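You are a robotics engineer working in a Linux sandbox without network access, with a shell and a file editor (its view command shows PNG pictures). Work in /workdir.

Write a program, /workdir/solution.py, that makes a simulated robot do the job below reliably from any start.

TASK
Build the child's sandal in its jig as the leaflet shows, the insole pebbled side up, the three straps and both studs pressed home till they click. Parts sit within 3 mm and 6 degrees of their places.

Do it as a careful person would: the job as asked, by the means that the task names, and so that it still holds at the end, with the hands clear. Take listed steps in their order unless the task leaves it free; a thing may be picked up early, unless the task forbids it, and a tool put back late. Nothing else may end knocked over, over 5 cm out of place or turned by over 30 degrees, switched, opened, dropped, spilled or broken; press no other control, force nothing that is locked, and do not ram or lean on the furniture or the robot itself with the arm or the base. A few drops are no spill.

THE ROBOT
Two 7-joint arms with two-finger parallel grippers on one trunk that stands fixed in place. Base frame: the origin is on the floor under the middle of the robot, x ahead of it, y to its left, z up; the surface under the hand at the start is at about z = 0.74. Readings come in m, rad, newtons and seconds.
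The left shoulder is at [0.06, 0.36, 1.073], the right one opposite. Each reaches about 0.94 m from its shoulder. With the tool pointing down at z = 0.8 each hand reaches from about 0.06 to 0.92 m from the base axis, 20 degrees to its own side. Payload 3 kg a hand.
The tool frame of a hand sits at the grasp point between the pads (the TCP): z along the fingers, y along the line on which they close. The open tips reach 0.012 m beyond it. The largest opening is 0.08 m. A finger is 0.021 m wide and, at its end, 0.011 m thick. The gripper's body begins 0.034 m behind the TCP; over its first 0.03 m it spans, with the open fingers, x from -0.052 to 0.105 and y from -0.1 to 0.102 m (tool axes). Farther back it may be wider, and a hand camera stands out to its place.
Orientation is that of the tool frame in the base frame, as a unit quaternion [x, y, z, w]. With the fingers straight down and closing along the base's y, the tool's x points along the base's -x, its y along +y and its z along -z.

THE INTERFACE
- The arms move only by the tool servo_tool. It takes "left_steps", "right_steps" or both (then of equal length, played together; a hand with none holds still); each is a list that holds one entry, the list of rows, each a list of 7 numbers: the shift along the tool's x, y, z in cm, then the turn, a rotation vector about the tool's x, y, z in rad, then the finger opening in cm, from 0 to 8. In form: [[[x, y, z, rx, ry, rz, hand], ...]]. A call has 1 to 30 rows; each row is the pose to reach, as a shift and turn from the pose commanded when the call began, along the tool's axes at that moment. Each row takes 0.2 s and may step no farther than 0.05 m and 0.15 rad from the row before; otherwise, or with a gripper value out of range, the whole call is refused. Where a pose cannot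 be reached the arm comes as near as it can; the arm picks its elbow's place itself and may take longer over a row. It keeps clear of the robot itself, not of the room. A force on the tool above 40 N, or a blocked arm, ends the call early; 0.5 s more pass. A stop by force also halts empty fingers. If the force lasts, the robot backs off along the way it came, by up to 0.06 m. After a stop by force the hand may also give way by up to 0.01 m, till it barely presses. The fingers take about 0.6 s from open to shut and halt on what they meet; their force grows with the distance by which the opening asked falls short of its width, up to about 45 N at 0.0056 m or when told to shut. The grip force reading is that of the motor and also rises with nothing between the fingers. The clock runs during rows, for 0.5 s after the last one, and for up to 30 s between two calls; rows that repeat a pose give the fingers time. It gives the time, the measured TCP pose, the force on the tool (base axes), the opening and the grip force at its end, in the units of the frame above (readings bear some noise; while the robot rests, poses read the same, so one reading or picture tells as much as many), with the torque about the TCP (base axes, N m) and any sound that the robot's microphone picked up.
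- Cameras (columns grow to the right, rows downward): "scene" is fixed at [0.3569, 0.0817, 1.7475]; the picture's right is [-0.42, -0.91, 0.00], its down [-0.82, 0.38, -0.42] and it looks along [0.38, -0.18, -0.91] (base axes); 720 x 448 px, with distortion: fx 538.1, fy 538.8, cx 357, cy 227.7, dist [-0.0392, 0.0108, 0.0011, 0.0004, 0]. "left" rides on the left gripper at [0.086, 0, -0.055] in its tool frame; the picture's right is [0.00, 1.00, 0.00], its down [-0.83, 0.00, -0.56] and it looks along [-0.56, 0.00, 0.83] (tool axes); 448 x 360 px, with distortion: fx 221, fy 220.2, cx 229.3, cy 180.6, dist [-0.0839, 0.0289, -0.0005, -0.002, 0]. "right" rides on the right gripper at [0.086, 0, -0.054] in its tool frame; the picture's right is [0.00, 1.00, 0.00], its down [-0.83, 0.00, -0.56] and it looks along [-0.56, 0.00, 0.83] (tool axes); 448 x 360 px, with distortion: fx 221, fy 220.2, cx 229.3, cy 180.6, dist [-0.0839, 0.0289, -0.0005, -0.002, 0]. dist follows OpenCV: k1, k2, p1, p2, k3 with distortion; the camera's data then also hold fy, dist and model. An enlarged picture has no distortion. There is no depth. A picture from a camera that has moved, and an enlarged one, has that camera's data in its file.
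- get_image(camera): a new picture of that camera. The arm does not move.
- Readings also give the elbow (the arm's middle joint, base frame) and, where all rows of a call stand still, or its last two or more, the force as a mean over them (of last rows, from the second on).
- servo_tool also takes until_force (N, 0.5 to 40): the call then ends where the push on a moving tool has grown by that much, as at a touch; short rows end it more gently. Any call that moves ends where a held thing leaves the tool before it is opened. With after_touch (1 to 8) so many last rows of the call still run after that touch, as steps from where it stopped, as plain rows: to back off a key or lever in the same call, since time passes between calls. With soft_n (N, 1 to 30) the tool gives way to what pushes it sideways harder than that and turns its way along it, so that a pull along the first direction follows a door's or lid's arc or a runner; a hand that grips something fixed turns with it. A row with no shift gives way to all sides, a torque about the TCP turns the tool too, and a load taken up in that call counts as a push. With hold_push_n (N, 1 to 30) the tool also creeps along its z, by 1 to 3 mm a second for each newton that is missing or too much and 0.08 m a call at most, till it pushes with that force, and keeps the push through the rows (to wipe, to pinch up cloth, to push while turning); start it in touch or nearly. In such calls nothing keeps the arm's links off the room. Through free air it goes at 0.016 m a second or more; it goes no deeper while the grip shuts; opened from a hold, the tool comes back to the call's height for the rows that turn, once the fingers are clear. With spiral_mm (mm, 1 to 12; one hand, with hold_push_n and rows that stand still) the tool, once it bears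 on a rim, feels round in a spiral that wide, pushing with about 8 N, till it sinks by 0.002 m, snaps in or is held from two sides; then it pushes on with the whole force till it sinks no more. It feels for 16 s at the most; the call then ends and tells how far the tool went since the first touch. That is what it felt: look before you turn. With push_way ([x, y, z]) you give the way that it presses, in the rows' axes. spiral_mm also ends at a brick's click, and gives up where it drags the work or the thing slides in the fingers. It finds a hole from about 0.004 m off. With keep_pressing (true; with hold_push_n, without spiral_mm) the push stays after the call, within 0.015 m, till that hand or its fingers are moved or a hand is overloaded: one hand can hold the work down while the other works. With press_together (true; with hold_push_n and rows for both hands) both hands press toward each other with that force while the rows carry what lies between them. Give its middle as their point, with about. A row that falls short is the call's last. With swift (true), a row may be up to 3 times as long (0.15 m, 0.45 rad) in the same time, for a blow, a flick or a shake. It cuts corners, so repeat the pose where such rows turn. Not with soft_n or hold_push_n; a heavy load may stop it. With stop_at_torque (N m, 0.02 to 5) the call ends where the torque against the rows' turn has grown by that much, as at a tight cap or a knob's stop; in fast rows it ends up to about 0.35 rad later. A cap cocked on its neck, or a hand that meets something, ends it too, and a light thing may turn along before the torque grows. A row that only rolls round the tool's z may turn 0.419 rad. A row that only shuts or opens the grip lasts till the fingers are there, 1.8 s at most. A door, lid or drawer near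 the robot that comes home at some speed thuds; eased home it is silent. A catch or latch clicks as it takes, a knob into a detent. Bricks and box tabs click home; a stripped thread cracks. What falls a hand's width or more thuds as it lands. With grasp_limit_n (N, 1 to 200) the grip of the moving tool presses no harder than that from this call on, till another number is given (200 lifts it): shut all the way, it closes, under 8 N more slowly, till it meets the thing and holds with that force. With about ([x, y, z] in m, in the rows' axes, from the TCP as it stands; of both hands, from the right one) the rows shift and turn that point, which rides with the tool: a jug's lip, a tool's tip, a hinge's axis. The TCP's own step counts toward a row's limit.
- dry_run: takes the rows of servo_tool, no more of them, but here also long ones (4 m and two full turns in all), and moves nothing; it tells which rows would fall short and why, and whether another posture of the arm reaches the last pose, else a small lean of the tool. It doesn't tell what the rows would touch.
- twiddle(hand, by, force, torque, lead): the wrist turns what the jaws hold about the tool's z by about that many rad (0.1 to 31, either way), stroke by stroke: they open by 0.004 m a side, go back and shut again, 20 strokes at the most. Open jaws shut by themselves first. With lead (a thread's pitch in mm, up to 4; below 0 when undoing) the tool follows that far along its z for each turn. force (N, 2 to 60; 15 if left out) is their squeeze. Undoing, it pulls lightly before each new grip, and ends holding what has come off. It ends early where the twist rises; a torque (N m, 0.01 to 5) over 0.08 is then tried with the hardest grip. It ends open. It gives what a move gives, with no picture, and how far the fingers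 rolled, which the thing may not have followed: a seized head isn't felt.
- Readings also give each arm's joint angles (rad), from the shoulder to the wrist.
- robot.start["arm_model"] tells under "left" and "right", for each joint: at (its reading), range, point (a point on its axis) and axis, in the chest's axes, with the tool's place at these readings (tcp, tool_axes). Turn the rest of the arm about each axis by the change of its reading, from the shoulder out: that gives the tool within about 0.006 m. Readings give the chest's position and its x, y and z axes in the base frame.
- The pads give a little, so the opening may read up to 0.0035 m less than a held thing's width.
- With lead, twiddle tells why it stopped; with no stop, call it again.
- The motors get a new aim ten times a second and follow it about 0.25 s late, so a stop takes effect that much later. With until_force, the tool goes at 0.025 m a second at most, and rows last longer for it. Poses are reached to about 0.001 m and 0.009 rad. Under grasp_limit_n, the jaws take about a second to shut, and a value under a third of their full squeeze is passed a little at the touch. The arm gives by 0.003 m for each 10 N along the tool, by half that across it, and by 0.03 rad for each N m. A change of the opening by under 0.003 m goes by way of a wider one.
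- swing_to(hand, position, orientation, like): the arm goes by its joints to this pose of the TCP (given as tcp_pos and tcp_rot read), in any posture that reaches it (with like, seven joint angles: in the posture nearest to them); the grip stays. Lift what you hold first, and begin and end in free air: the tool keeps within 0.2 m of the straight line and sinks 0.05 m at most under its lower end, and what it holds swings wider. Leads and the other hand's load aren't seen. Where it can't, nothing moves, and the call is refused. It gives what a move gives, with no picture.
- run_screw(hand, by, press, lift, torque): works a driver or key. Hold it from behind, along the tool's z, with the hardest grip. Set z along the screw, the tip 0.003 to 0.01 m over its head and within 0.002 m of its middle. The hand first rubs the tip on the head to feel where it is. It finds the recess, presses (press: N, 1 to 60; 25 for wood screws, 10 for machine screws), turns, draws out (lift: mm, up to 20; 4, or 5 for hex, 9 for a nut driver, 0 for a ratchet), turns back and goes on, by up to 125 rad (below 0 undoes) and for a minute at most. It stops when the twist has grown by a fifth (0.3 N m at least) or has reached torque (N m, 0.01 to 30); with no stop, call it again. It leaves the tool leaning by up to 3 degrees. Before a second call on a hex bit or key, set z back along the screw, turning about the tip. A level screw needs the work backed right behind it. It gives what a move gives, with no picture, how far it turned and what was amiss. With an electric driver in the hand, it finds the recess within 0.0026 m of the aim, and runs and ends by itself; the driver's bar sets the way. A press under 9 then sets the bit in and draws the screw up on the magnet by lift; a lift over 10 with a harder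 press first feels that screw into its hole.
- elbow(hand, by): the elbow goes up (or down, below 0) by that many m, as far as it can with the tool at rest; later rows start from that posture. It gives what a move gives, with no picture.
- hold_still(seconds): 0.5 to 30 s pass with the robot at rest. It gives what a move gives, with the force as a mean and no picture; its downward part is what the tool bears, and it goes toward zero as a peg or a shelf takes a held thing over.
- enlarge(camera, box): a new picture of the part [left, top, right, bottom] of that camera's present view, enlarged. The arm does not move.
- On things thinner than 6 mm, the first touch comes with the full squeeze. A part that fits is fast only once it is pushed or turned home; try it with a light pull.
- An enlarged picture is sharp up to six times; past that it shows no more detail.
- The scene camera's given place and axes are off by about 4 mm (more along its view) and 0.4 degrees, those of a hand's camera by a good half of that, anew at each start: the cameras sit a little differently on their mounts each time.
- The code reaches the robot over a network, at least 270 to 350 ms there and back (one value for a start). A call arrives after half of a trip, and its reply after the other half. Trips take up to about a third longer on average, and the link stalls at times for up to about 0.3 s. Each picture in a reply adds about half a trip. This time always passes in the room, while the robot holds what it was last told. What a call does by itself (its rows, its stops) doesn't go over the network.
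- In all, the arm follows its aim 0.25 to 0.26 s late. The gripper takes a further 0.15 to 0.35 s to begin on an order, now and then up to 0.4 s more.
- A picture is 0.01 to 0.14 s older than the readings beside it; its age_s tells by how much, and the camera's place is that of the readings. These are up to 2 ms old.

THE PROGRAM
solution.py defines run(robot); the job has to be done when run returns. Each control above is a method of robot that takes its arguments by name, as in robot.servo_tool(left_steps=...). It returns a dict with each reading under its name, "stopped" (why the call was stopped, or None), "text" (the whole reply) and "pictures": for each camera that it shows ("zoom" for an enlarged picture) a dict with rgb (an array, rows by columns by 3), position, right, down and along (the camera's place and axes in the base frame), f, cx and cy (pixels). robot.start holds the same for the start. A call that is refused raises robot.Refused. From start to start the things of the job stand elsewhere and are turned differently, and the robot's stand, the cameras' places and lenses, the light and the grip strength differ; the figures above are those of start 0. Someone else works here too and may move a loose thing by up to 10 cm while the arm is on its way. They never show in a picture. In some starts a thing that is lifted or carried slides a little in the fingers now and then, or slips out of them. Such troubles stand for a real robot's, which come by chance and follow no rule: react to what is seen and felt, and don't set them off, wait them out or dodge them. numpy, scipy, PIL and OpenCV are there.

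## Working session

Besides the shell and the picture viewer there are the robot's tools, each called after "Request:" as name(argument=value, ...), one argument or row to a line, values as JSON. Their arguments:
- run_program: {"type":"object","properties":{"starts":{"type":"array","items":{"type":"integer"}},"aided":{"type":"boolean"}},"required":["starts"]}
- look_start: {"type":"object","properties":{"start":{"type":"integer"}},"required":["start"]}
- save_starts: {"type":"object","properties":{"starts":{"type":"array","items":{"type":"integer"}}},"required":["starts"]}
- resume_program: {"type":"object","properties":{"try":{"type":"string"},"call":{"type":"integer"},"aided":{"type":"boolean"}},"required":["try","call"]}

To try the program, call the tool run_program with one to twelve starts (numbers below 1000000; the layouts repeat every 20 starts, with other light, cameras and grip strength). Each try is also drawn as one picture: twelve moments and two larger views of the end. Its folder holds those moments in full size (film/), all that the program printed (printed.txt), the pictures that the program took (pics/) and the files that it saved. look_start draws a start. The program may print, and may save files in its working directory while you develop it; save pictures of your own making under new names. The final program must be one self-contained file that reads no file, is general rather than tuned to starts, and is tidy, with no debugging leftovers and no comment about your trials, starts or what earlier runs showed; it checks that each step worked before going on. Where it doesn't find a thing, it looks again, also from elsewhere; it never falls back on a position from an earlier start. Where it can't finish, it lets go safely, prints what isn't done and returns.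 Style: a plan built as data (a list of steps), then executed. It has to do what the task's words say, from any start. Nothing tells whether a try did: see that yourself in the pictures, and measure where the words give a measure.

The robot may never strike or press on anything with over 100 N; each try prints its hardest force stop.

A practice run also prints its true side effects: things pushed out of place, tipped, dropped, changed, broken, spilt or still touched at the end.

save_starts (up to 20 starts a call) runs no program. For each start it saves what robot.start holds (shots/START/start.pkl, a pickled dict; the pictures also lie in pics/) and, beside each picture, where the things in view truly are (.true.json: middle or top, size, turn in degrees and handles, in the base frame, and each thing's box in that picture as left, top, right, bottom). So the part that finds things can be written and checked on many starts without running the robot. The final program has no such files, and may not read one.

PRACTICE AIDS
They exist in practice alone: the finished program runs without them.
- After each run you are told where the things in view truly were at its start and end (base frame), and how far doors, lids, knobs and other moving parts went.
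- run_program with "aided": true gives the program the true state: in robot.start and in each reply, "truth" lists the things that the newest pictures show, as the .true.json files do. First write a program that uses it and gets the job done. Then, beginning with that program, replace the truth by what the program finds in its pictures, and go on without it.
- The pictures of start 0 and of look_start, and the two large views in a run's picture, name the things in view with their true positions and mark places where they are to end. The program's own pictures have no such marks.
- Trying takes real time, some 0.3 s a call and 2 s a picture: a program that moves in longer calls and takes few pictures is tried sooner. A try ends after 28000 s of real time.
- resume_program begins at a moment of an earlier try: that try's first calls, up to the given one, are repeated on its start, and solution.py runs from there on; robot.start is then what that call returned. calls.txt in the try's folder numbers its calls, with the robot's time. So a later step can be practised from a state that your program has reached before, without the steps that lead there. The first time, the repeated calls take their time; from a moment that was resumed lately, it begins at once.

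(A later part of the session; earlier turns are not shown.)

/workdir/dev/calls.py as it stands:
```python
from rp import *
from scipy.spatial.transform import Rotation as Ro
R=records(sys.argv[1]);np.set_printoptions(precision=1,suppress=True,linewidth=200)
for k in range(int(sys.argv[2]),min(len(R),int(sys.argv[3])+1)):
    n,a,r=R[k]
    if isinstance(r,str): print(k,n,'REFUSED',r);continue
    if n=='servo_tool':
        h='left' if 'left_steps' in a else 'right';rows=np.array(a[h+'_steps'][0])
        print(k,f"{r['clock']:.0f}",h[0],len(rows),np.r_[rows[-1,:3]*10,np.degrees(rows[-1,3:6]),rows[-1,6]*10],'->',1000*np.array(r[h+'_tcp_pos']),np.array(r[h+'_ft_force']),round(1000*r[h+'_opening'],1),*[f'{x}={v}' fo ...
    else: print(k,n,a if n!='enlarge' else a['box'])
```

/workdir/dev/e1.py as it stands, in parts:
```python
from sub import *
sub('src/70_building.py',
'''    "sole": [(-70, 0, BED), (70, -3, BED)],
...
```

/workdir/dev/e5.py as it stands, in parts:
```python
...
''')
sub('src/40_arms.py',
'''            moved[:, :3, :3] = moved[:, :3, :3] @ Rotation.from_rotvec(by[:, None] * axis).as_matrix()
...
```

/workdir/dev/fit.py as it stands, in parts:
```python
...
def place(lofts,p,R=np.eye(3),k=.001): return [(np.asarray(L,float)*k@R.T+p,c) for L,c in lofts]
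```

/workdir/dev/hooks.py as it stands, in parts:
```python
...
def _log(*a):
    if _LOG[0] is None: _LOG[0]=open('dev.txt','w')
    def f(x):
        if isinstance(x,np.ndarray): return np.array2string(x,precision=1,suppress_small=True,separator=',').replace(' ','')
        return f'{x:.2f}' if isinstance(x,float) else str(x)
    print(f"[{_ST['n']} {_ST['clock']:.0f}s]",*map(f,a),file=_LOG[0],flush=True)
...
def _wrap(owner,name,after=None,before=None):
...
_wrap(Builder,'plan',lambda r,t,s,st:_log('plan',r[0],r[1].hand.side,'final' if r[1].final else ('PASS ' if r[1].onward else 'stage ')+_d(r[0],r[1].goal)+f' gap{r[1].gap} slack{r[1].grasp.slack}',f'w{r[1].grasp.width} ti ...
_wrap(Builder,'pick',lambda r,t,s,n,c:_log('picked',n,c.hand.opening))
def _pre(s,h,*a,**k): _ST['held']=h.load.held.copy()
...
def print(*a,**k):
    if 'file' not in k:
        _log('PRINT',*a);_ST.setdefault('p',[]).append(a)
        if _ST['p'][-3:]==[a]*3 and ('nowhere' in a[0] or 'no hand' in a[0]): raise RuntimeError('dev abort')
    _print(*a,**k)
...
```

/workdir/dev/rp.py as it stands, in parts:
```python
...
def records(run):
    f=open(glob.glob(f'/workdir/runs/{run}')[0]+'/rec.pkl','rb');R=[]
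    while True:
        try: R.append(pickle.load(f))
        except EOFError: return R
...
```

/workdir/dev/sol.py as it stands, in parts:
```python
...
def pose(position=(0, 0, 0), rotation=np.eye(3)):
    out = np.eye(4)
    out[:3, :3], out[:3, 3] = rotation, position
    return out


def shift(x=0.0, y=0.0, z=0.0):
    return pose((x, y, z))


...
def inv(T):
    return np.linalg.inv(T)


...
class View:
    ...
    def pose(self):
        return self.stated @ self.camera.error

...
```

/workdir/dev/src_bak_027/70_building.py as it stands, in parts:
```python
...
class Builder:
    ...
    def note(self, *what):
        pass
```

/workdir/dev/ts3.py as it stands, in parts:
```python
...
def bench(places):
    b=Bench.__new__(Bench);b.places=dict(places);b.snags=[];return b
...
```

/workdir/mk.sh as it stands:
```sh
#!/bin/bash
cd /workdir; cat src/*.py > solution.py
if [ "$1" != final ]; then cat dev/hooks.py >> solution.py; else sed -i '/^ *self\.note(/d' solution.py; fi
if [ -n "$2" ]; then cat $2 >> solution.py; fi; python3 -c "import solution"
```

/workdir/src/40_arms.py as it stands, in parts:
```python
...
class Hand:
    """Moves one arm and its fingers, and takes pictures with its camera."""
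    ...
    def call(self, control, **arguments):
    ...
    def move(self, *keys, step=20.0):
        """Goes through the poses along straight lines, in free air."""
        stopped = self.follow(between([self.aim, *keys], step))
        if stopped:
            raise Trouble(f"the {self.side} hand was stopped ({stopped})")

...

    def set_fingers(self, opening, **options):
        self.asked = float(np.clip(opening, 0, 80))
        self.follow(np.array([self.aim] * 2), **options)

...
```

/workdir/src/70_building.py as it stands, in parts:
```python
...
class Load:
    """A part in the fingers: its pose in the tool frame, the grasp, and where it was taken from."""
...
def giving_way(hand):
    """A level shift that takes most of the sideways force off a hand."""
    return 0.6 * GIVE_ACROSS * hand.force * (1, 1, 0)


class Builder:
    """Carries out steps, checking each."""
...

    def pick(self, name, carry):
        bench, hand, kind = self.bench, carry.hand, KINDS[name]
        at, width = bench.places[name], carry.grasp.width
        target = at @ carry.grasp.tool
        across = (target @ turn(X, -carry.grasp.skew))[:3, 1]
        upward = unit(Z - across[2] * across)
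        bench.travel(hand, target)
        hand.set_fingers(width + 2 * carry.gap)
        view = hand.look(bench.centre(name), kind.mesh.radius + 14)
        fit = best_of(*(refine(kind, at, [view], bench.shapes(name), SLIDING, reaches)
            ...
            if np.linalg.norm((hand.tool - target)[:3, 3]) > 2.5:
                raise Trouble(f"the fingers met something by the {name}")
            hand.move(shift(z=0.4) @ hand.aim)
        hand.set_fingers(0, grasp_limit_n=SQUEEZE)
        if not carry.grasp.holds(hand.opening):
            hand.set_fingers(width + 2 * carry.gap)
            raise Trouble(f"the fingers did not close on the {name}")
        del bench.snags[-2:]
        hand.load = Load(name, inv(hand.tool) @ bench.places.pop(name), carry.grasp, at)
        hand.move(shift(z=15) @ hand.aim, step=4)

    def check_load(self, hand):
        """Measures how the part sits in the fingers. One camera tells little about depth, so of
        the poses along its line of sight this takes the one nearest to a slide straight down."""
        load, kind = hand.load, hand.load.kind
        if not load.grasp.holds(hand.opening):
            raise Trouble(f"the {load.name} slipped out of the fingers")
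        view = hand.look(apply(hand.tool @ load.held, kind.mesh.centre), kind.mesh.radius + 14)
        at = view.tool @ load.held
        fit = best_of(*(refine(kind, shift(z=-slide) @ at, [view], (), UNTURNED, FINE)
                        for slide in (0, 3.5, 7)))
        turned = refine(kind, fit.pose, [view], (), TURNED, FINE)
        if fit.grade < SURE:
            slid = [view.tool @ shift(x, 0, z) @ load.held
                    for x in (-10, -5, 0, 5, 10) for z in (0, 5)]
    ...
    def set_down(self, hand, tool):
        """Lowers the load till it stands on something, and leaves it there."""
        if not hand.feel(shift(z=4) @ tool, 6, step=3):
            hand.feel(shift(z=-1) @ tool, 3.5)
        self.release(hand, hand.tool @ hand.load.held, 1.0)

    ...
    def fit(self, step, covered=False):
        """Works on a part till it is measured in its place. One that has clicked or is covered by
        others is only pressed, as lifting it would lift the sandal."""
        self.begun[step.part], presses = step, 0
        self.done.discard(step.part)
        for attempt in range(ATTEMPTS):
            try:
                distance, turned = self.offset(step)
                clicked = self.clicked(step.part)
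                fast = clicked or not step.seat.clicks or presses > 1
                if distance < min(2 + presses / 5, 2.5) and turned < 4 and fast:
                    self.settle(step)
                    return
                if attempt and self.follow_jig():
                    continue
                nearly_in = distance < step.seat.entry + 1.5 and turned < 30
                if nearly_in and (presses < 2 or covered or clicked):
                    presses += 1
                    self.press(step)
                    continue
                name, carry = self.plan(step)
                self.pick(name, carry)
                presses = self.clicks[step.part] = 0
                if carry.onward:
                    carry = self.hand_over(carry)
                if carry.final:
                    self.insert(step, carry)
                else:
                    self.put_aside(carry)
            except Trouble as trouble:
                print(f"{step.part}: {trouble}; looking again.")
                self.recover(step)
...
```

```bash
cd /workdir; sed -n 166,217p runs/036_start90/dev.txt | cut -c1-170; cd dev; python3 calls.py 036_start90 378 432 | cut -c1-190; python3 - <<'E'
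from rp import *
R=records('036_start90')
for k in (372,373,374,375,377,378,386,387):
    n,a,r=R[k];print('-----',k,n);print([x for x in r if x not in('text','pictures','truth')]);print(r['text'][:900])
E
```

```text
[367 650s] measure pink stud True (636.1,-275.8,747.2) y3.2 t0.4 [0.83, 0.82] 0.54
[367 650s] plan pink stud right final w19 tilt 10/10 0.80
[374 666s] picked pink stud 18.00
[378 674s] hold 0.90 0.87 0.95
[378 674s] load shift [0.,-0.1,0.1] rot [-0.,0.,-0.] open 18.00
[380 676s] hold 0.89 0.87 2.32
[380 676s] load shift [0.,-0.,-0.] rot [-0.,0.,-0.] open 18.00
[381 679s] mouth 8.50 7.59 [0.,0.] [0.,0.3] [0.6,0.8,0.] [-10.,10.,0.]
[382 680s] mouth 6.30 6.79 [0.1,0.1] [-0.3,0.5] [-0.4,0.8,-0.1] [0.,30.,0.]
[383 681s] mouth 4.10 5.09 [0.,0.1] [-0.4,-0.5] [-0.6,0.1,-0.2] [10.,-30.,-10.]
[384 683s] mouth 1.90 2.29 [-0.,0.2] [-0.3,-0.2] [0.5,0.1,0.] [20.,-10.,10.]
[385 684s] push 3.19 [0.3,0.3,1.4] [-20.,20.,10.] 0
[386 686s] push 2.39 [1.8,0.9,4.7] [0.,50.,10.] 0
[387 688s] push 2.39 [-3.4,-2.1,10.1] [-80.,100.,10.] 0
[388 689s] push 2.39 [-2.9,-4.1,11.7] [-60.,110.,40.] 0
[389 691s] push 2.29 [-2.5,-2.7,17.1] [-70.,110.,-10.] 0
[390 692s] push 2.29 [-4.5,-4.,21.] [-40.,90.,10.] 0
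[391 694s] push 2.19 [-6.8,-5.8,23.8] [-70.,60.,-50.] 0
[392 696s] push 1.99 [-4.3,-2.,25.7] [-40.,80.,-20.] 0
[393 697s] push 1.19 [-5.6,-2.8,27.4] [-50.,70.,10.] 0
[394 698s] push 1.09 [-3.5,-4.8,29.6] [-20.,80.,-10.] 0
[395 699s] push 1.09 [-1.7,-1.9,29.3] [-10.,60.,-20.] 0
[396 700s] push 1.09 [-2.2,-2.,31.1] [-20.,90.,0.] 0
[406 723s] measure pink stud True (717.9,113.2,814.6) y-123.3 t0.0 [0.82, 0.85] 0.72
[406 723s] offset pink stud [0.6,0.] [0.2,-0.2,0.6] base (717.7,113.4,784.8) y0.3 t0.0
[410 732s] measure sole True (663.4,113.3,762.5) y-0.1 t0.0 [0.71, 0.65] 0.88
[410 732s] PRESS pink stud
[414 743s] felt 3.50 at [1.,-0.3,15.] [0.3,0.3,0.3]
[415 745s] push 5.45 [0.1,0.5,3.1] [-30.,20.,0.] 0
[416 746s] push 5.35 [-2.9,2.3,8.7] [60.,100.,30.] 0
[417 748s] push 5.45 [-2.1,2.8,11.8] [40.,10.,20.] 0
[418 750s] push 5.35 [-4.2,1.9,14.7] [30.,40.,-10.] 0
[419 751s] push 5.35 [-7.3,3.3,21.7] [10.,80.,10.] 0
[420 753s] push 5.25 [-4.7,2.3,25.6] [100.,40.,0.] 0
[421 754s] push 5.25 [-5.,1.6,28.1] [60.,30.,10.] 0
[422 756s] push 5.25 [-5.3,1.9,30.5] [50.,90.,0.] 0
[429 766s] measure pink stud True (717.8,113.5,814.4) y-108.4 t0.5 [0.89, 0.9] 0.64
[429 766s] offset pink stud [0.5,0.5] [0.2,-0.2,0.4] base (717.6,113.7,784.8) y0.4 t0.0
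[433 773s] measure sole True (663.5,113.5,762.4) y-0.1 t0.8 [0.7, 0.64] 0.69
[433 773s] PRESS pink stud
[437 785s] felt 3.50 at [-0.1,-0.5,15.2] [0.8,0.3,0.3]
[438 786s] push 5.28 [-1.1,-0.8,3.6] [-10.,40.,-10.] 0
[439 788s] push 5.18 [0.1,2.,8.6] [30.,0.,20.] 0
[440 790s] push 5.18 [-2.8,1.4,14.] [20.,60.,10.] 0
[441 791s] push 5.08 [-6.6,2.,17.3] [20.,60.,-50.] 0
[442 793s] push 5.08 [-4.4,1.7,20.8] [30.,50.,-10.] 0
[443 794s] push 5.18 [-5.8,1.9,25.7] [50.,70.,-10.] 0
[444 796s] push 5.18 [-5.3,2.6,29.4] [20.,70.,10.] 0
[445 797s] push 5.18 [-5.3,2.4,30.1] [50.,120.,40.] 0
[452 808s] measure pink stud True (717.9,113.3,814.5) y-107.9 t0.7 [0.92, 0.86] 0.61
[452 808s] offset pink stud [0.6,0.7] [0.,-0.3,0.5] base (717.9,113.6,784.7) y0.5 t0.0
[452 808s] DONE pink stud
378 enlarge [154, 205, 305, 326]
379 676 r 4 [-3.1  0.1 16.9  0.  -0.   0.   0. ] -> [718.9 114.  834.6] [-0.6  0.3 -0.2] 18.0 until_force=8 
380 enlarge [154, 205, 304, 325]
381 679 r 4 [-1.   0.   5.4 -0.  -0.  -0.   0. ] -> [719.1 114.2 828.1] [0.6 0.8 0. ] 18.0 
382 680 r 2 [-0.3 -0.   2.2 -0.   0.   0.   0. ] -> [718.8 114.4 827.3] [-0.4  0.8 -0.1] 18.0 
383 681 r 2 [-0.4 -0.1  2.2  0.   0.  -0.   0. ] -> [718.7 113.4 825.6] [-0.6  0.1 -0.2] 18.0 
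384 683 r 2 [-0.4 -0.   2.2 -0.   0.  -0.   0. ] -> [718.8 113.7 822.8] [0.5 0.1 0. ] 18.0 
385 684 r 4 [-0.4  0.   2.5 -0.   0.  -0.   0. ] -> [719.  113.9 821.7] [0.3 0.3 1.4] 18.0 
386 686 r 4 [-0.4 -0.   2.5 -0.   0.  -0.   0. ] -> [719.1 114.  820.9] [1.8 0.9 4.7] 18.0 
387 688 r 4 [-0.3  0.   2.5 -0.   0.  -0.   0. ] -> [719.2 114.1 820.9] [-3.4 -2.1 10.1] 18.0 
388 689 r 4 [-0.8  0.   2.4 -0.   0.  -0.   0. ] -> [719.1 114.1 820.9] [-2.9 -4.1 11.7] 18.0 
389 691 r 4 [-0.8  0.2  2.4 -0.   0.  -0.   0. ] -> [719.2 114.1 820.8] [-2.5 -2.7 17.1] 18.0 
390 692 r 4 [-0.8  0.1  2.4 -0.   0.  -0.   0. ] -> [719.3 114.2 820.8] [-4.5 -4.  21. ] 18.0 
391 694 r 4 [-1.   0.1  2.4 -0.   0.  -0.   0. ] -> [719.4 114.3 820.7] [-6.8 -5.8 23.8] 18.0 
392 696 r 4 [-1.2  0.1  2.2 -0.   0.  -0.   0. ] -> [719.5 114.3 820.5] [-4.3 -2.  25.7] 18.0 
393 697 r 3 [-0.7 -0.   1.7 -0.   0.  -0.   0. ] -> [719.7 114.5 819.7] [-5.6 -2.8 27.4] 18.0 
394 698 r 2 [-0.8 -0.   1.2 -0.   0.  -0.   0. ] -> [719.7 114.6 819.6] [-3.5 -4.8 29.6] 18.0 
395 699 r 2 [-0.6  0.2  0.5 -0.   0.  -0.   0. ] -> [719.7 114.6 819.6] [-1.7 -1.9 29.3] 18.0 
396 700 r 1 [-0.3  0.1  0.7 -0.   0.  -0.   0. ] -> [719.7 114.6 819.6] [-2.2 -2.  31.1] 18.0 
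397 702 r 5 [ 1.3  0.1 -9.8 -0.   0.  -0.   0. ] -> [719.6 114.5 819.6] [ 6.7  5.9 13.6] 18.0 
398 704 r 2 [ 0.  -0.   0.  -0.   0.  -0.  23.2] -> [719.5 114.3 819.5] [-0.7 -0.9  0.2] 22.9 
399 707 r 7 [  3.5  -0.  -19.7  -0.    0.   -0.   23.2] -> [716.1 111.4 827.5] [ 0.1  0.  -0.7] 22.9 
400 708 r 2 [  5.4  -0.  -30.2  -0.    0.   -0.   23.2] -> [716.4 111.4 858.5] [-0.3  0.2  0.3] 22.9 
401 swing_to {'hand': 'right', 'position': [0.6805919621354451, 0.09186456792460256, 0.8925558798347579], 'orientation': [-0.2588190451025207, 0.9659258262890682, 1.584809575715882e-17, 5.91
402 715 r 2 [ 0. -0.  0. -0.  0. -0. 80.] -> [680.5  91.4 892.1] [ 0.6  0.  -0.3] 80.0 
403 enlarge [190, 188, 268, 250]
404 swing_to {'hand': 'right', 'position': [0.38, -0.55, 1.0], 'orientation': [0.0, 1.0, 0.0, 6.123233995736766e-17], 'like': [-0.5453796222252025, -0.4448671364442889, 0.009450192842898593,
405 swing_to {'hand': 'left', 'position': [0.7104841237978303, 0.12670549212396406, 0.9153479708811594], 'orientation': [0.4999999999999999, 0.8660254037844387, -3.0616169978683824e-17, 5.30
406 enlarge [191, 145, 266, 206]
407 swing_to {'hand': 'left', 'position': [0.696973038778392, 0.17066687394364388, 0.9422281485880356], 'orientation': [0.8660254037844387, 0.4999999999999997, -5.302876193624534e-17, 3.0616
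408 enlarge [112, 81, 346, 270]
409 swing_to {'hand': 'left', 'position': [0.5979761772725337, 0.11380473138227638, 0.9422290163736841], 'orientation': [0.0, 1.0, 0.0, 6.123233995736766e-17], 'like': [0.4217508655575438, 0
410 enlarge [113, 82, 347, 270]
411 swing_to {'hand': 'left', 'position': [0.7178718600685441, 0.11323771394280417, 0.8375518138535117], 'orientation': [0.0, 1.0, 0.0, 6.123233995736766e-17], 'like': [0.35105126007400933, 
412 737 l 2 [0. 0. 0. 0. 0. 0. 0.] -> [717.8 113.  837.2] [0.3 0.2 0.5] 0.0 
413 738 l 2 [ 0.   0.  -5.5  0.   0.   0.   0. ] -> [717.8 113.  842.4] [0.3 0.2 0.1] 0.0 until_force=6 
414 743 l 30 [ 0.   0.  17.7  0.   0.   0.   0. ] -> [718.9 112.9 832.1] [0.3 0.3 0.3] 0.0 until_force=3.5 stopped in row 21 
415 745 l 4 [-0.   0.   2.5  0.   0.   0.   0. ] -> [718.4 113.1 832. ] [0.1 0.5 3.1] 0.0 
416 746 l 4 [-0.   0.   2.5  0.   0.   0.   0. ] -> [718.4 113.  831.9] [-2.9  2.3  8.7] 0.0 
417 748 l 4 [0.3 0.2 2.5 0.  0.  0.  0. ] -> [718.3 113.2 832. ] [-2.1  2.8 11.8] 0.0 
418 750 l 4 [0.2 0.3 2.5 0.  0.  0.  0. ] -> [718.4 113.3 831.9] [-4.2  1.9 14.7] 0.0 
419 751 l 4 [0.4 0.2 2.5 0.  0.  0.  0. ] -> [718.5 113.2 831.9] [-7.3  3.3 21.7] 0.0 
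420 753 l 4 [0.7 0.3 2.5 0.  0.  0.  0. ] -> [718.5 113.3 831.8] [-4.7  2.3 25.6] 0.0 
421 754 l 3 [0.4 0.2 1.8 0.  0.  0.  0. ] -> [718.5 113.3 831.8] [-5.   1.6 28.1] 0.0 
422 756 l 2 [0.5 0.1 1.1 0.  0.  0.  0. ] -> [718.5 113.3 831.8] [-5.3  1.9 30.5] 0.0 
423 758 l 7 [  0.   0. -25.   0.   0.   0.   0.] -> [714.9 114.8 839.3] [-0.1  0.6 -0.3] 0.0 
424 759 l 1 [ 0.   0.  -9.5  0.   0.   0.   0. ] -> [714.3 114.  848. ] [ 0.2 -0.9 -0.6] 0.0 
425 swing_to {'hand': 'left', 'position': [0.7025449967272722, 0.1133852485764319, 0.9158840222146394], 'orientation': [0.0, 1.0, 0.0, 6.123233995736766e-17], 'like': [0.35952921295374746, 0
426 762 l 2 [ 0.  0.  0.  0.  0.  0. 80.] -> [702.6 113.1 915.5] [-0.7  0.2 -0.5] 80.0 
427 enlarge [191, 145, 267, 206]
428 swing_to {'hand': 'left', 'position': [0.7180166702248482, 0.12855316297381308, 0.9158840751106523], 'orientation': [0.7071067811865477, 0.7071067811865475, -4.329780281177467e-17, 4.329
429 enlarge [191, 145, 267, 205]
430 swing_to {'hand': 'left', 'position': [0.6969788638586727, 0.1706575769991051, 0.9422336672399242], 'orientation': [0.8660254037844387, 0.4999999999999997, -5.302876193624534e-17, 3.0616
431 enlarge [112, 81, 346, 269]
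432 swing_to {'hand': 'left', 'position': [0.5979804770509949, 0.11382245336478822, 0.9422384104928421], 'orientation': [0.0, 1.0, 0.0, 6.123233995736766e-17], 'like': [0.4217207050598901, 0
----- 372 servo_tool
['stopped', 'clock', 'left_tcp_pos', 'left_tcp_rot', 'left_ft_force', 'left_wrist_torque', 'left_opening', 'left_grasp_force', 'left_joint angles', 'left_elbow', 'right_tcp_pos', 'right_tcp_rot', 'right_ft_force', 'right_wrist_torque', 'right_opening', 'right_grasp_force', 'right_joint angles', 'right_elbow', "right joints allow a turn about the tool's z of", 'chest position', 'chest axes']
clock: 663.1
left_tcp_pos: [0.3801, 0.5499, 1.0001]
left_tcp_rot: [-0.001, 1.0, -0.001, 0.001]
left_ft_force: [0.5, -0.3, 0.2]
left_wrist_torque: [0.02, 0.03, 0.0]
left_opening: 0.0701
left_grasp_force: 0.0
left_joint angles: [-0.531, -0.445, -0.007, 2.723, 0.0, 0.862, -0.534]
left_elbow: [0.0066, 0.3301, 1.3915]
right_tcp_pos: [0.6348, -0.2759, 0.7536]
right_tcp_rot: [-0.006, 0.996, -0.001, -0.085]
right_ft_force: [-0.4, -0.5, 0.8]
right_wrist_torque: [0.0, 0.02, 0.01]
right_opening: 0.0269
right_grasp_force: 0.2
right_joint angles: [0.15, 0.693, -0.009, 1.925, 0.04, 0.693, 0.098]
right_elbow: [0.3215, -0.3193, 1.2655]
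right joints allow a turn about the tool's z of: [2.443, -4.363]
chest position: [-0.0001, -0.0, 1.073]
chest axes: [[1.0, 0.0, 0.0], [0.0, 1.0, 0.0], [0.0, 0.0, 1.0]]
----- 373 servo_tool
['stopped', 'clock', 'left_tcp_pos', 'left_tcp_rot', 'left_ft_force', 'left_mean force', 'left_wrist_torque', 'left_opening', 'left_grasp_force', 'left_joint angles', 'left_elbow', 'right_tcp_pos', 'right_tcp_rot', 'right_ft_force', 'right_mean force', 'right_wrist_torque', 'right_opening', 'right_grasp_force', 'right_joint angles', 'right_elbow', "right joints allow a turn about the tool's z of", 'chest position', 'chest axes']
clock: 664.8
left_tcp_pos: [0.3801, 0.5499, 1.0001]
left_tcp_rot: [-0.001, 1.0, -0.001, 0.001]
left_ft_force: [-0.1, -0.2, -0.9]
left_mean force: [-0.13, -0.07, -0.04]
left_wrist_torque: [0.0, 0.0, 0.0]
left_opening: 0.0701
left_grasp_force: 0.1
left_joint angles: [-0.531, -0.445, -0.007, 2.723, 0.0, 0.862, -0.534]
left_elbow: [0.0066, 0.3301, 1.3915]
right_tcp_pos: [0.6348, -0.2759, 0.7536]
right_tcp_rot: [-0.006, 0.996, -0.001, -0.085]
right_ft_force: [0.2, 0.1, 0.2]
right_mean force: [-0.07, -0.32, 0.46]
right_wrist_torque: [-0.01, 0.02, -0.01]
right_opening: 0.018
right_grasp_force: 37.8
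right_joint angles: [0.15, 0.693, -0.009, 1.925, 0.04, 0.693, 0.098]
right_elbow: [0.3215, -0.3193, 1.2655]
right joints allow a turn about the tool's z of: [2.443, -4.363]
chest position: [-0.0001, -0.0, 1.073]
chest axes: [[1.0, 0.0, 0.0], [0.0, 1.0, 0.0], [0.0, 0.0, 1.0]]
----- 374 servo_tool
['stopped', 'clock', 'left_tcp_pos', 'left_tcp_rot', 'left_ft_force', 'left_wrist_torque', 'left_opening', 'left_grasp_force', 'left_joint angles', 'left_elbow', 'right_tcp_pos', 'right_tcp_rot', 'right_ft_force', 'right_wrist_torque', 'right_opening', 'right_grasp_force', 'right_joint angles', 'right_elbow', "right joints allow a turn about the tool's z of", 'chest position', 'chest axes']
clock: 666.4
left_tcp_pos: [0.3801, 0.5499, 1.0001]
left_tcp_rot: [-0.001, 1.0, -0.001, 0.001]
left_ft_force: [0.6, -0.2, 0.1]
left_wrist_torque: [0.0, 0.01, -0.03]
left_opening: 0.0701
left_grasp_force: 0.1
left_joint angles: [-0.531, -0.445, -0.007, 2.723, 0.0, 0.862, -0.534]
left_elbow: [0.0066, 0.3301, 1.3915]
right_tcp_pos: [0.6347, -0.2758, 0.7683]
right_tcp_rot: [-0.006, 0.996, -0.001, -0.085]
right_ft_force: [-0.1, 0.0, -0.7]
right_wrist_torque: [0.0, 0.03, -0.01]
right_opening: 0.018
right_grasp_force: 38.0
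right_joint angles: [0.152, 0.658, -0.01, 1.936, 0.04, 0.716, 0.099]
right_elbow: [0.317, -0.3209, 1.2722]
right joints allow a turn about the tool's z of: [2.443, -4.363]
chest position: [-0.0001, -0.0, 1.073]
chest axes: [[1.0, 0.0, 0.0], [0.0, 1.0, 0.0], [0.0, 0.0, 1.0]]
----- 375 servo_tool
['stopped', 'clock', 'left_tcp_pos', 'left_tcp_rot', 'left_ft_force', 'left_wrist_torque', 'left_opening', 'left_grasp_force', 'left_joint angles', 'left_elbow', 'right_tcp_pos', 'right_tcp_rot', 'right_ft_force', 'right_wrist_torque', 'right_opening', 'right_grasp_force', 'right_joint angles', 'right_elbow', "right joints allow a turn about the tool's z of", 'chest position', 'chest axes']
clock: 667.6
left_tcp_pos: [0.3802, 0.5499, 1.0001]
left_tcp_rot: [-0.001, 1.0, -0.001, 0.001]
left_ft_force: [0.3, 0.4, -0.6]
left_wrist_torque: [-0.01, 0.02, 0.02]
left_opening: 0.0701
left_grasp_force: 0.1
left_joint angles: [-0.531, -0.445, -0.007, 2.723, 0.0, 0.862, -0.534]
left_elbow: [0.0066, 0.3301, 1.3915]
right_tcp_pos: [0.6337, -0.2776, 0.7991]
right_tcp_rot: [-0.006, 0.996, -0.001, -0.085]
right_ft_force: [-0.3, 0.3, -0.8]
right_wrist_torque: [0.02, -0.03, 0.01]
right_opening: 0.018
right_grasp_force: 37.8
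right_joint angles: [0.15, 0.59, -0.012, 1.958, 0.037, 0.764, 0.099]
right_elbow: [0.3004, -0.3234, 1.29]
right joints allow a turn about the tool's z of: [2.443, -4.363]
chest position: [0.0, -0.0, 1.073]
chest axes: [[1.0, 0.0, -0.0001], [0.0, 1.0, 0.0], [0.0001, 0.0, 1.0]]
----- 377 hold_still
['stopped', 'clock', 'left_tcp_pos', 'left_tcp_rot', 'left_ft_force', 'left_mean force', 'left_wrist_torque', 'left_opening', 'left_grasp_force', 'left_joint angles', 'left_elbow', 'right_tcp_pos', 'right_tcp_rot', 'right_ft_force', 'right_mean force', 'right_wrist_torque', 'right_opening', 'right_grasp_force', 'right_joint angles', 'right_elbow', 'chest position', 'chest axes']
clock: 674.2
left_tcp_pos: [0.3801, 0.5499, 1.0001]
left_tcp_rot: [-0.001, 1.0, -0.001, 0.001]
left_ft_force: [0.2, 0.7, 0.1]
left_mean force: [-0.12, 0.04, 0.0]
left_wrist_torque: [-0.03, -0.02, -0.01]
left_opening: 0.0701
left_grasp_force: 0.0
left_joint angles: [-0.531, -0.445, -0.007, 2.723, 0.0, 0.862, -0.534]
left_elbow: [0.0066, 0.3301, 1.3915]
right_tcp_pos: [0.7192, 0.114, 0.852]
right_tcp_rot: [0.962, 0.256, 0.087, -0.022]
right_ft_force: [0.1, -0.5, -0.1]
right_mean force: [-0.12, 0.05, -0.16]
right_wrist_torque: [0.03, -0.02, 0.01]
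right_opening: 0.018
right_grasp_force: 38.3
right_joint angles: [0.602, 1.045, 0.042, 1.047, -0.073, 0.873, -3.0]
right_elbow: [0.3176, -0.1778, 1.1594]
chest position: [-0.0001, -0.0, 1.073]
chest axes: [[1.0, 0.0, 0.0], [0.0, 1.0, 0.0], [0.0, 0.0, 1.0]]
----- 378 enlarge
['stopped', '2.80 times; it has an f, cx and cy of its own']
2.80 times; it has an f, cx and cy of its own
----- 386 servo_tool
['stopped', 'clock', 'left_tcp_pos', 'left_tcp_rot', 'left_ft_force', 'left_wrist_torque', 'left_opening', 'left_grasp_force', 'left_joint angles', 'left_elbow', 'right_tcp_pos', 'right_tcp_rot', 'right_ft_force', 'right_wrist_torque', 'right_opening', 'right_grasp_force', 'right_joint angles', 'right_elbow', "right joints allow a turn about the tool's z of", 'chest position', 'chest axes']
clock: 685.8
left_tcp_pos: [0.38, 0.5499, 1.0002]
left_tcp_rot: [-0.001, 1.0, -0.001, 0.001]
left_ft_force: [-0.3, -1.0, -0.1]
left_wrist_torque: [-0.03, -0.02, 0.0]
left_opening: 0.0701
left_grasp_force: 0.1
left_joint angles: [-0.531, -0.445, -0.007, 2.723, 0.0, 0.862, -0.534]
left_elbow: [0.0066, 0.3301, 1.3915]
right_tcp_pos: [0.7191, 0.114, 0.8209]
right_tcp_rot: [0.962, 0.256, 0.088, -0.023]
right_ft_force: [1.8, 0.9, 4.7]
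right_wrist_torque: [0.0, 0.05, 0.01]
right_opening: 0.018
right_grasp_force: 38.0
right_joint angles: [0.599, 1.101, 0.047, 1.03, -0.08, 0.833, -2.997]
right_elbow: [0.3234, -0.1769, 1.1402]
right joints allow a turn about the tool's z of: [5.411, -0.698]
chest position: [-0.0002, -0.0, 1.073]
chest axes: [[1.0, 0.0, 0.0001], [0.0, 1.0, 0.0], [-0.0001, 0.0, 1.0]]
----- 387 servo_tool
['stopped', 'clock', 'left_tcp_pos', 'left_tcp_rot', 'left_ft_force', 'left_wrist_torque', 'left_opening', 'left_grasp_force', 'left_joint angles', 'left_elbow', 'right_tcp_pos', 'right_tcp_rot', 'right_ft_force', 'right_wrist_torque', 'right_opening', 'right_grasp_force', 'right_joint angles', 'right_elbow', "right joints allow a turn about the tool's z of", 'chest position', 'chest axes']
clock: 687.5
left_tcp_pos: [0.3798, 0.5498, 1.0003]
left_tcp_rot: [-0.001, 1.0, -0.001, 0.002]
left_ft_force: [0.9, 0.2, 0.8]
left_wrist_torque: [0.01, -0.01, -0.03]
left_opening: 0.0701
left_grasp_force: 0.0
left_joint angles: [-0.531, -0.445, -0.007, 2.723, 0.0, 0.862, -0.534]
left_elbow: [0.0066, 0.3301, 1.3915]
right_tcp_pos: [0.7192, 0.1141, 0.8209]
right_tcp_rot: [0.962, 0.256, 0.087, -0.022]
right_ft_force: [-3.4, -2.1, 10.1]
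right_wrist_torque: [-0.08, 0.1, 0.01]
right_opening: 0.018
right_grasp_force: 37.9
right_joint angles: [0.599, 1.105, 0.047, 1.023, -0.082, 0.838, -2.997]
right_elbow: [0.3245, -0.1783, 1.1399]
right joints allow a turn about the tool's z of: [5.411, -0.698]
chest position: [-0.0004, -0.0001, 1.073]
chest axes: [[1.0, 0.0, 0.0003], [0.0, 1.0, 0.0001], [-0.0003, -0.0001, 1.0]]
```

```bash
cd /workdir/dev; python3 - <<'E'
from rp import *
for run in ('039_start90','036_start90','036_start85','036_start88'):
    R=records(run) if run[:3]!='039' else []
    out=[]
    for k,(n,a,r) in enumerate(R):
        if n=='hold_still' and not isinstance(r,str):
            out.append((k,r['left_mean force'][2],r['right_mean force'][2]))
    print(run,out)
E
cat ../runs/039_start90/printed.txt | head -20; sed -n 1,120p ../src/20_shapes.py | grep -n "TAB\|POST\|RIM\|BED" | head
```

```text
039_start90 []
036_start90 [(67, -1.46, -0.05), (105, 0.35, -0.15), (134, -0.15, -0.37), (165, -0.04, 0.16), (195, -0.08, -0.22), (233, -0.21, -0.4), (264, -0.14, 0.01), (303, -0.09, -0.24), (341, 0.01, -0.05), (377, 0.0, -0.16), (468, 0.0, 0.09)]
036_start85 [(67, -1.49, 0.06), (105, 0.14, -0.28), (134, -0.18, -0.07), (163, -0.15, 0.24), (192, -0.08, -0.33), (248, -0.21, 0.16), (303, 0.16, -0.06), (305, 0.1, -0.22), (341, 0.15, 0.01), (380, -0.38, -0.01), (415, -0.13, 0.24), (450, -0.13, -0.18)]
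036_start88 [(67, -1.17, 0.02), (104, 0.07, 0.07), (133, 0.28, -0.07), (162, 0.16, -0.13), (191, -0.08, -0.01), (229, -0.16, -0.11), (298, -0.2, 0.03), (366, -0.15, -0.11), (402, 0.05, -0.31), (443, -0.28, -0.36), (471, 0.26, -0.28), (506, 0.04, -0.15), (540, -0.03, 0.14)]
up 689.9 [0.7186, 0.1145, 0.8526] [-0.2, -0.4, -0.2] 0.0179 [] None
up 693.1 [0.6192, 0.1155, 1.1213] [0.3, -0.2, -0.8] 0.0179 [] None
over 696.3 [0.3906, -0.0861, 1.1737] [0.4, 0.1, -0.2] 0.0179 [] None
still 698.7 [0.3905, -0.0859, 1.1741] [-0.5, -0.6, 0.4] 0.0179 [] None
still 701.0 [0.3905, -0.0859, 1.1741] [-0.3, -0.4, 0.5] 0.0179 [] None
open 702.5 [0.3906, -0.0858, 1.1838] [0.3, 0.2, 0.3] 0.0297 ['heard: thud'] None
after 708.3 [0.3906, -0.0858, 1.1838] [-0.8, 0.8, -0.7] 0.0297 ['heard: thud'] None
after 709.5 [0.3898, -0.0853, 1.1941] [-0.2, -0.3, -0.2] 0.0297 [] None
```

```bash
cd /workdir; cp -r src dev/src_bak_039; python3 - <<'E'
import re
p='src/70_building.py';s=open(p).read()
s=s.replace('''    def pick(self, name, carry):
        bench,''','''    def grip(self, name, carry):
        bench,''')
s=s.replace('''        hand.load = Load(name, inv(hand.tool) @ bench.places.pop(name), carry.grasp, at)
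        hand.move(shift(z=15) @ hand.aim, step=4)
''','''        hand.load = Load(name, inv(hand.tool) @ bench.places.pop(name), carry.grasp, at)

    def holds_fast(self, hand):
        """Tries a gripped part with a light pull. If the sandal's weight hangs on it, it is let
        down again and counts as clicked in."""
        name = hand.load.name
        for _ in range(2):
            hand.move(pose(giving_way(hand) + 2.5 * Z) @ hand.aim, step=1)
        weight = hand.weigh()
        self.note("pull", name, weight, hand.force)
        if weight < 0.7:
            return False
        self.set_down(hand, shift(z=-5) @ hand.aim)
        self.clicks[name] = 1
        return True
''')
s=s.replace('''                fast = clicked or not step.seat.clicks or presses > 1
                if distance < min(2 + presses / 5, 2.5) and turned < 4 and fast:
''','''                in_place = distance < min(2 + presses / 5, 2.5) and turned < 4
                if in_place and (clicked or not step.seat.clicks):
''')
s=s.replace('''                self.pick(name, carry)
                presses = self.clicks[step.part] = 0
''','''                self.grip(name, carry)
                if in_place and name == step.part and self.holds_fast(carry.hand):
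                    continue
                carry.hand.move(shift(z=15) @ carry.hand.aim, step=4)
                presses = self.clicks[step.part] = 0
''')
s=s.replace('''        """Works on a part till it is measured in its place. One that has clicked or is covered by
        others is only pressed, as lifting it would lift the sandal."""''','''        """Works on a part till it is measured in its place and, if it is one that clicks, was heard
        or felt to be fast. One that has clicked or is covered by others is only pressed, as lifting
        it would lift the sandal."""''')
open(p,'w').write(s)
p='src/40_arms.py';s=open(p).read()
s=s.replace('''    def set_fingers(self''','''    def weigh(self):
        """How hard the tool is pulled down while it rests."""
        return -self.call("hold_still", seconds=2)[self.side + "_mean force"][2]

    def set_fingers(self''')
open(p,'w').write(s)
p='dev/hooks.py';s=open(p).read()
s=s.replace("_wrap(Builder,'pick',","_wrap(Builder,'grip',")
open(p,'w').write(s)
E
cat > dev/x_mute.py <<'E'

# experiment: mute the snap of some parts, leave others unpushed
_mode={};_cur=[None];_cnt={}
_fit0=Builder.fit
def _xfit(s,step,**k):
    if not _mode:
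        par=int(abs(_ST['start']['pictures']['scene']['rgb'].astype(int).sum()))%2
        for i,n in enumerate(('toe strap','instep strap','heel strap','pink stud','yellow stud')): _mode[n]='mute' if (i+par)%2 else 'loose'
        _log('MODES',_mode)
    _cur[0]=step.part
    return _fit0(s,step,**k)
Builder.fit=_xfit
_call0=Hand.call
def _xcall(s,control,**a):
    c=s.clicks;r=_call0(s,control,**a)
    if _mode.get(_cur[0])=='mute': s.clicks=c
    return r
Hand.call=_xcall
_push0=Builder.push
def _xpush(s,hand,name,seat,depth):
    _cnt[name]=_cnt.get(name,0)+1
    if _mode.get(name)=='loose' and _cnt[name]==1: _log('SKIP push',name,depth);return
    return _push0(s,hand,name,seat,depth)
Builder.push=_xpush
_press0=Builder.press
def _xpress(s,step):
    if _mode.get(step.part)=='loose' and _cnt.get(step.part)==1: _log('SKIP press',step.part);return
    return _press0(s,step)
Builder.press=_xpress
E
grep -n "pick(" src/*.py; ./mk.sh dev dev/x_mute.py; diff -r src dev/src_bak_039
```

```text
diff -r src/40_arms.py dev/src_bak_039/40_arms.py
158,161d157
<     def weigh(self):
<         """How hard the tool is pulled down while it rests."""
<         return -self.call("hold_still", seconds=2)[self.side + "_mean force"][2]
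< 
diff -r src/70_building.py dev/src_bak_039/70_building.py
91c91
<     def grip(self, name, carry):
---
>     def pick(self, name, carry):
120,133c120
< 
<     def holds_fast(self, hand):
<         """Tries a gripped part with a light pull. If the sandal's weight hangs on it, it is let
<         down again and counts as clicked in."""
<         name = hand.load.name
<         for _ in range(2):
<             hand.move(pose(giving_way(hand) + 2.5 * Z) @ hand.aim, step=1)
<         weight = hand.weigh()
<         self.note("pull", name, weight, hand.force)
<         if weight < 0.7:
<             return False
<         self.set_down(hand, shift(z=-5) @ hand.aim)
<         self.clicks[name] = 1
<         return True
---
>         hand.move(shift(z=15) @ hand.aim, step=4)
479,481c466,467
<         """Works on a part till it is measured in its place and, if it is one that clicks, was heard
<         or felt to be fast. One that has clicked or is covered by others is only pressed, as lifting
<         it would lift the sandal."""
---
>         """Works on a part till it is measured in its place. One that has clicked or is covered by
>         others is only pressed, as lifting it would lift the sandal."""
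488,489c474,475
<                 in_place = distance < min(2 + presses / 5, 2.5) and turned < 4
<                 if in_place and (clicked or not step.seat.clicks):
---
>                 fast = clicked or not step.seat.clicks or presses > 1
>                 if distance < min(2 + presses / 5, 2.5) and turned < 4 and fast:
500,503c486
<                 self.grip(name, carry)
<                 if in_place and name == step.part and self.holds_fast(carry.hand):
<                     continue
<                 carry.hand.move(shift(z=15) @ carry.hand.aim, step=4)
---
>                 self.pick(name, carry)
```

Request:
run_program(
  starts=[90,83,85,88],
  aided=true,
)

```text
start 90: the program ran to its end; ended at 1336 s after 756 calls; force stops 0; side effects: none; picture: runs/040_start90/film.png
truly, at the start (base frame, m): sandal jig middle [0.665, 0.115, 0.751], turned -90.0 degrees; sandal sole middle [0.633, 0.285, 0.769], turned -96.0 degrees; heel ring middle [0.567, -0.187, 0.76], turned -91.0 degrees; heel core middle [0.558, -0.127, 0.76], turned -91.0 degrees; shank middle [0.647, -0.189, 0.76], turned -91.0 degrees; ball cushion middle [0.724, -0.186, 0.76], turned -91.0 degrees; sandal insole middle [0.645, 0.409, 0.762], turned -96.0 degrees; toe strap middle [0.874, -0.282, 0.766], turned -1.0 degrees; instep strap middle [0.854, -0.233, 0.774], turned 8.0 degrees; heel strap middle [0.636, -0.07, 0.766], turned -67.0 degrees; pink stud middle [0.636, -0.276, 0.746], turned -122.0 degrees; yellow stud middle [0.825, 0.062, 0.746], turned 90.0 degrees; sole board middle [0.639, 0.345, 0.749], turned -96.0 degrees; strap board middle [0.673, -0.1, 0.766], turned -91.0 degrees; yellow duster middle [0.651, -0.474, 0.754]
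truly, at the end (base frame, m): sandal jig middle [0.665, 0.115, 0.751], turned -90.0 degrees; sandal sole middle [0.664, 0.115, 0.763], turned -90.0 degrees; sandal insole middle [0.664, 0.115, 0.772], turned -89.0 degrees; toe strap middle [0.718, 0.115, 0.788], turned -89.0 degrees; instep strap middle [0.678, 0.117, 0.796], turned 91.0 degrees; heel strap middle [0.585, 0.115, 0.791], turned -89.0 degrees; pink stud middle [0.718, 0.115, 0.814], turned 79.0 degrees; yellow stud middle [0.678, 0.117, 0.83], turned 19.0 degrees; yellow-banded insole pair middle [0.544, 0.72, 0.749], turned -177.0 degrees; yellow duster middle [0.651, -0.474, 0.754]; green-banded insole pair middle [0.638, 0.72, 0.749], turned 178.0 degrees; sole board middle [0.639, 0.345, 0.749], turned -96.0 degrees
The sandal is built.

start 83: the program ran to its end; ended at 1504 s after 832 calls; force stops 0; side effects: none; picture: runs/040_start83/film.png
truly, at the start (base frame, m): sandal jig middle [0.615, 0.015, 0.751], turned -90.0 degrees; sandal sole middle [0.605, 0.184, 0.769], turned -88.0 degrees; heel ring middle [0.51, -0.295, 0.76], turned -90.0 degrees; heel core middle [0.5, -0.235, 0.76], turned -90.0 degrees; shank middle [0.59, -0.295, 0.76], turned -90.0 degrees; ball cushion middle [0.667, -0.29, 0.76], turned -90.0 degrees; sandal insole middle [0.601, 0.309, 0.762], turned -88.0 degrees; toe strap middle [0.614, -0.375, 0.766], turned 148.0 degrees; instep strap middle [0.908, -0.324, 0.774], turned 149.0 degrees; heel strap middle [0.601, -0.186, 0.76], turned -11.0 degrees; pink stud middle [0.695, -0.383, 0.746], turned 144.0 degrees; yellow stud middle [0.498, -0.394, 0.746], turned -137.0 degrees; sole board middle [0.603, 0.244, 0.749], turned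 -88.0 degrees; strap board middle [0.615, -0.205, 0.766], turned -90.0 degrees; sandal leaflet middle [0.948, 0.043, 0.873], turned -97.0 degrees
truly, at the end (base frame, m): sandal jig middle [0.615, 0.015, 0.751], turned -90.0 degrees; sandal sole middle [0.615, 0.014, 0.763], turned -90.0 degrees; sandal insole middle [0.615, 0.014, 0.772], turned -89.0 degrees; toe strap middle [0.669, 0.014, 0.788], turned 90.0 degrees; instep strap middle [0.629, 0.016, 0.796], turned -90.0 degrees; heel strap middle [0.536, 0.015, 0.791], turned -90.0 degrees; pink stud middle [0.669, 0.014, 0.814], turned -39.0 degrees; yellow stud middle [0.629, 0.016, 0.83], turned 125.0 degrees; yellow duster middle [0.6, -0.574, 0.754]; green-banded insole pair middle [0.588, 0.62, 0.749], turned 178.0 degrees; orange-banded insole pair middle [0.682, 0.619, 0.749], turned -178.0 degrees; sample label middle [0.783, 0.605, 0.815], turned -90.0 degrees
yellow stud: the right hand was stopped (stopped (right hand): the held thing left the tool; the commanded pose is now the measured one); looking again.
The sandal is built.

start 85: the program ran to its end; ended at 1463 s after 818 calls; force stops 0; side effects: none; picture: runs/040_start85/film.png
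truly, at the start (base frame, m): sandal jig middle [0.615, 0.115, 0.751], turned -90.0 degrees; sandal sole middle [0.615, 0.274, 0.769], turned -90.0 degrees; heel ring middle [0.51, -0.195, 0.76], turned -90.0 degrees; heel core middle [0.5, -0.135, 0.76], turned -90.0 degrees; shank middle [0.59, -0.195, 0.76], turned -90.0 degrees; ball cushion middle [0.667, -0.19, 0.76], turned -90.0 degrees; sandal insole middle [0.615, 0.399, 0.762], turned -90.0 degrees; toe strap middle [0.861, -0.179, 0.766], turned 167.0 degrees; instep strap middle [0.85, -0.234, 0.774], turned 6.0 degrees; heel strap middle [0.583, -0.255, 0.755], turned -147.0 degrees; pink stud middle [0.629, -0.049, 0.754], turned 88.0 degrees; yellow stud middle [0.782, 0.032, 0.746], turned -168.0 degrees; sole board middle [0.615, 0.335, 0.749], turned -90.0 degrees; strap board middle [0.615, -0.105, 0.766], turned -90.0 degrees; sandal leaflet middle [0.938, 0.125, 0.873], turned -92.0 degrees; yellow duster middle [0.6, -0.474, 0.754]
truly, at the end (base frame, m): sandal jig middle [0.615, 0.115, 0.751], turned -90.0 degrees; sandal sole middle [0.615, 0.113, 0.763], turned -90.0 degrees; sandal insole middle [0.614, 0.113, 0.772], turned -90.0 degrees; toe strap middle [0.669, 0.113, 0.788], turned -90.0 degrees; instep strap middle [0.629, 0.116, 0.796], turned 90.0 degrees; heel strap middle [0.536, 0.115, 0.791], turned -90.0 degrees; pink stud middle [0.669, 0.113, 0.814], turned 169.0 degrees; yellow stud middle [0.629, 0.116, 0.83], turned 72.0 degrees; yellow duster middle [0.6, -0.474, 0.754]; sole board middle [0.615, 0.335, 0.749], turned -90.0 degrees; orange-banded insole pair middle [0.682, 0.719, 0.749], turned -178.0 degrees
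The sandal is built.

start 88: the program ran to its end; ended at 950 s after 509 calls; force stops 0; side effects: none; picture: runs/040_start88/film.png
truly, at the start (base frame, m): sandal jig middle [0.565, -0.035, 0.751], turned -90.0 degrees; sandal sole middle [0.565, 0.124, 0.769], turned -90.0 degrees; heel ring middle [0.46, -0.345, 0.76], turned -90.0 degrees; heel core middle [0.45, -0.285, 0.76], turned -90.0 degrees; shank middle [0.54, -0.345, 0.76], turned -90.0 degrees; ball cushion middle [0.617, -0.34, 0.76], turned -90.0 degrees; sandal insole middle [0.565, 0.249, 0.762], turned -90.0 degrees; toe strap middle [0.535, -0.434, 0.766], turned 77.0 degrees; instep strap middle [0.593, -0.276, 0.782], turned -3.0 degrees; heel strap middle [0.877, -0.306, 0.752], turned 55.0 degrees; pink stud middle [0.635, -0.399, 0.746], turned -171.0 degrees; yellow stud middle [0.473, -0.418, 0.746], turned -104.0 degrees; strap board middle [0.565, -0.255, 0.766], turned -90.0 degrees; yellow duster middle [0.551, -0.624, 0.754]; sole board middle [0.565, 0.185, 0.749], turned -90.0 degrees; green buffing cloth middle [0.715, -0.632, 0.762]
truly, at the end (base frame, m): sandal jig middle [0.565, -0.035, 0.751], turned -90.0 degrees; sandal sole middle [0.565, -0.036, 0.763], turned -90.0 degrees; sandal insole middle [0.565, -0.036, 0.772], turned -90.0 degrees; toe strap middle [0.619, -0.036, 0.788], turned 90.0 degrees; instep strap middle [0.579, -0.033, 0.796], turned -90.0 degrees; heel strap middle [0.954, -0.314, 0.752], turned 68.0 degrees; pink stud middle [0.635, -0.399, 0.746], turned -171.0 degrees; strap board middle [0.565, -0.255, 0.766], turned -90.0 degrees; yellow-banded insole pair middle [0.444, 0.57, 0.749], turned -177.0 degrees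; green-banded insole pair middle [0.538, 0.57, 0.749], turned 178.0 degrees; sole board middle [0.565, 0.185, 0.749], turned -90.0 degrees; sandal leaflet middle [0.851, 0.001, 0.873], turned -91.0 degrees; orange-banded insole pair middle [0.632, 0.57, 0.749], turned -178.0 degrees; sample box right inner wall middle [0.539, 0.753, 0.741], turned to 0.0 degrees (shut 90.0, open 0.0); sample box right wall top middle [0.539, 0.792, 0.741], turned to 0.0 degrees (shut 90.0, open 0.0); sample label middle [0.733, 0.555, 0.815], turned -90.0 degrees
truly, parts that move: sample box right inner wall turns from 90 (shut) to 0 (open) degrees: 0 at the start, 0 to 0 on the way, 0 at the end; sample box right wall top turns from 90 (shut) to 0 (open) degrees: 0 at the start, 0 to 0 on the way, 0 at the end
heel strap: no hand can take the heel strap to its place; looking again.
heel strap: no hand can take the heel strap to its place; looking again.
```

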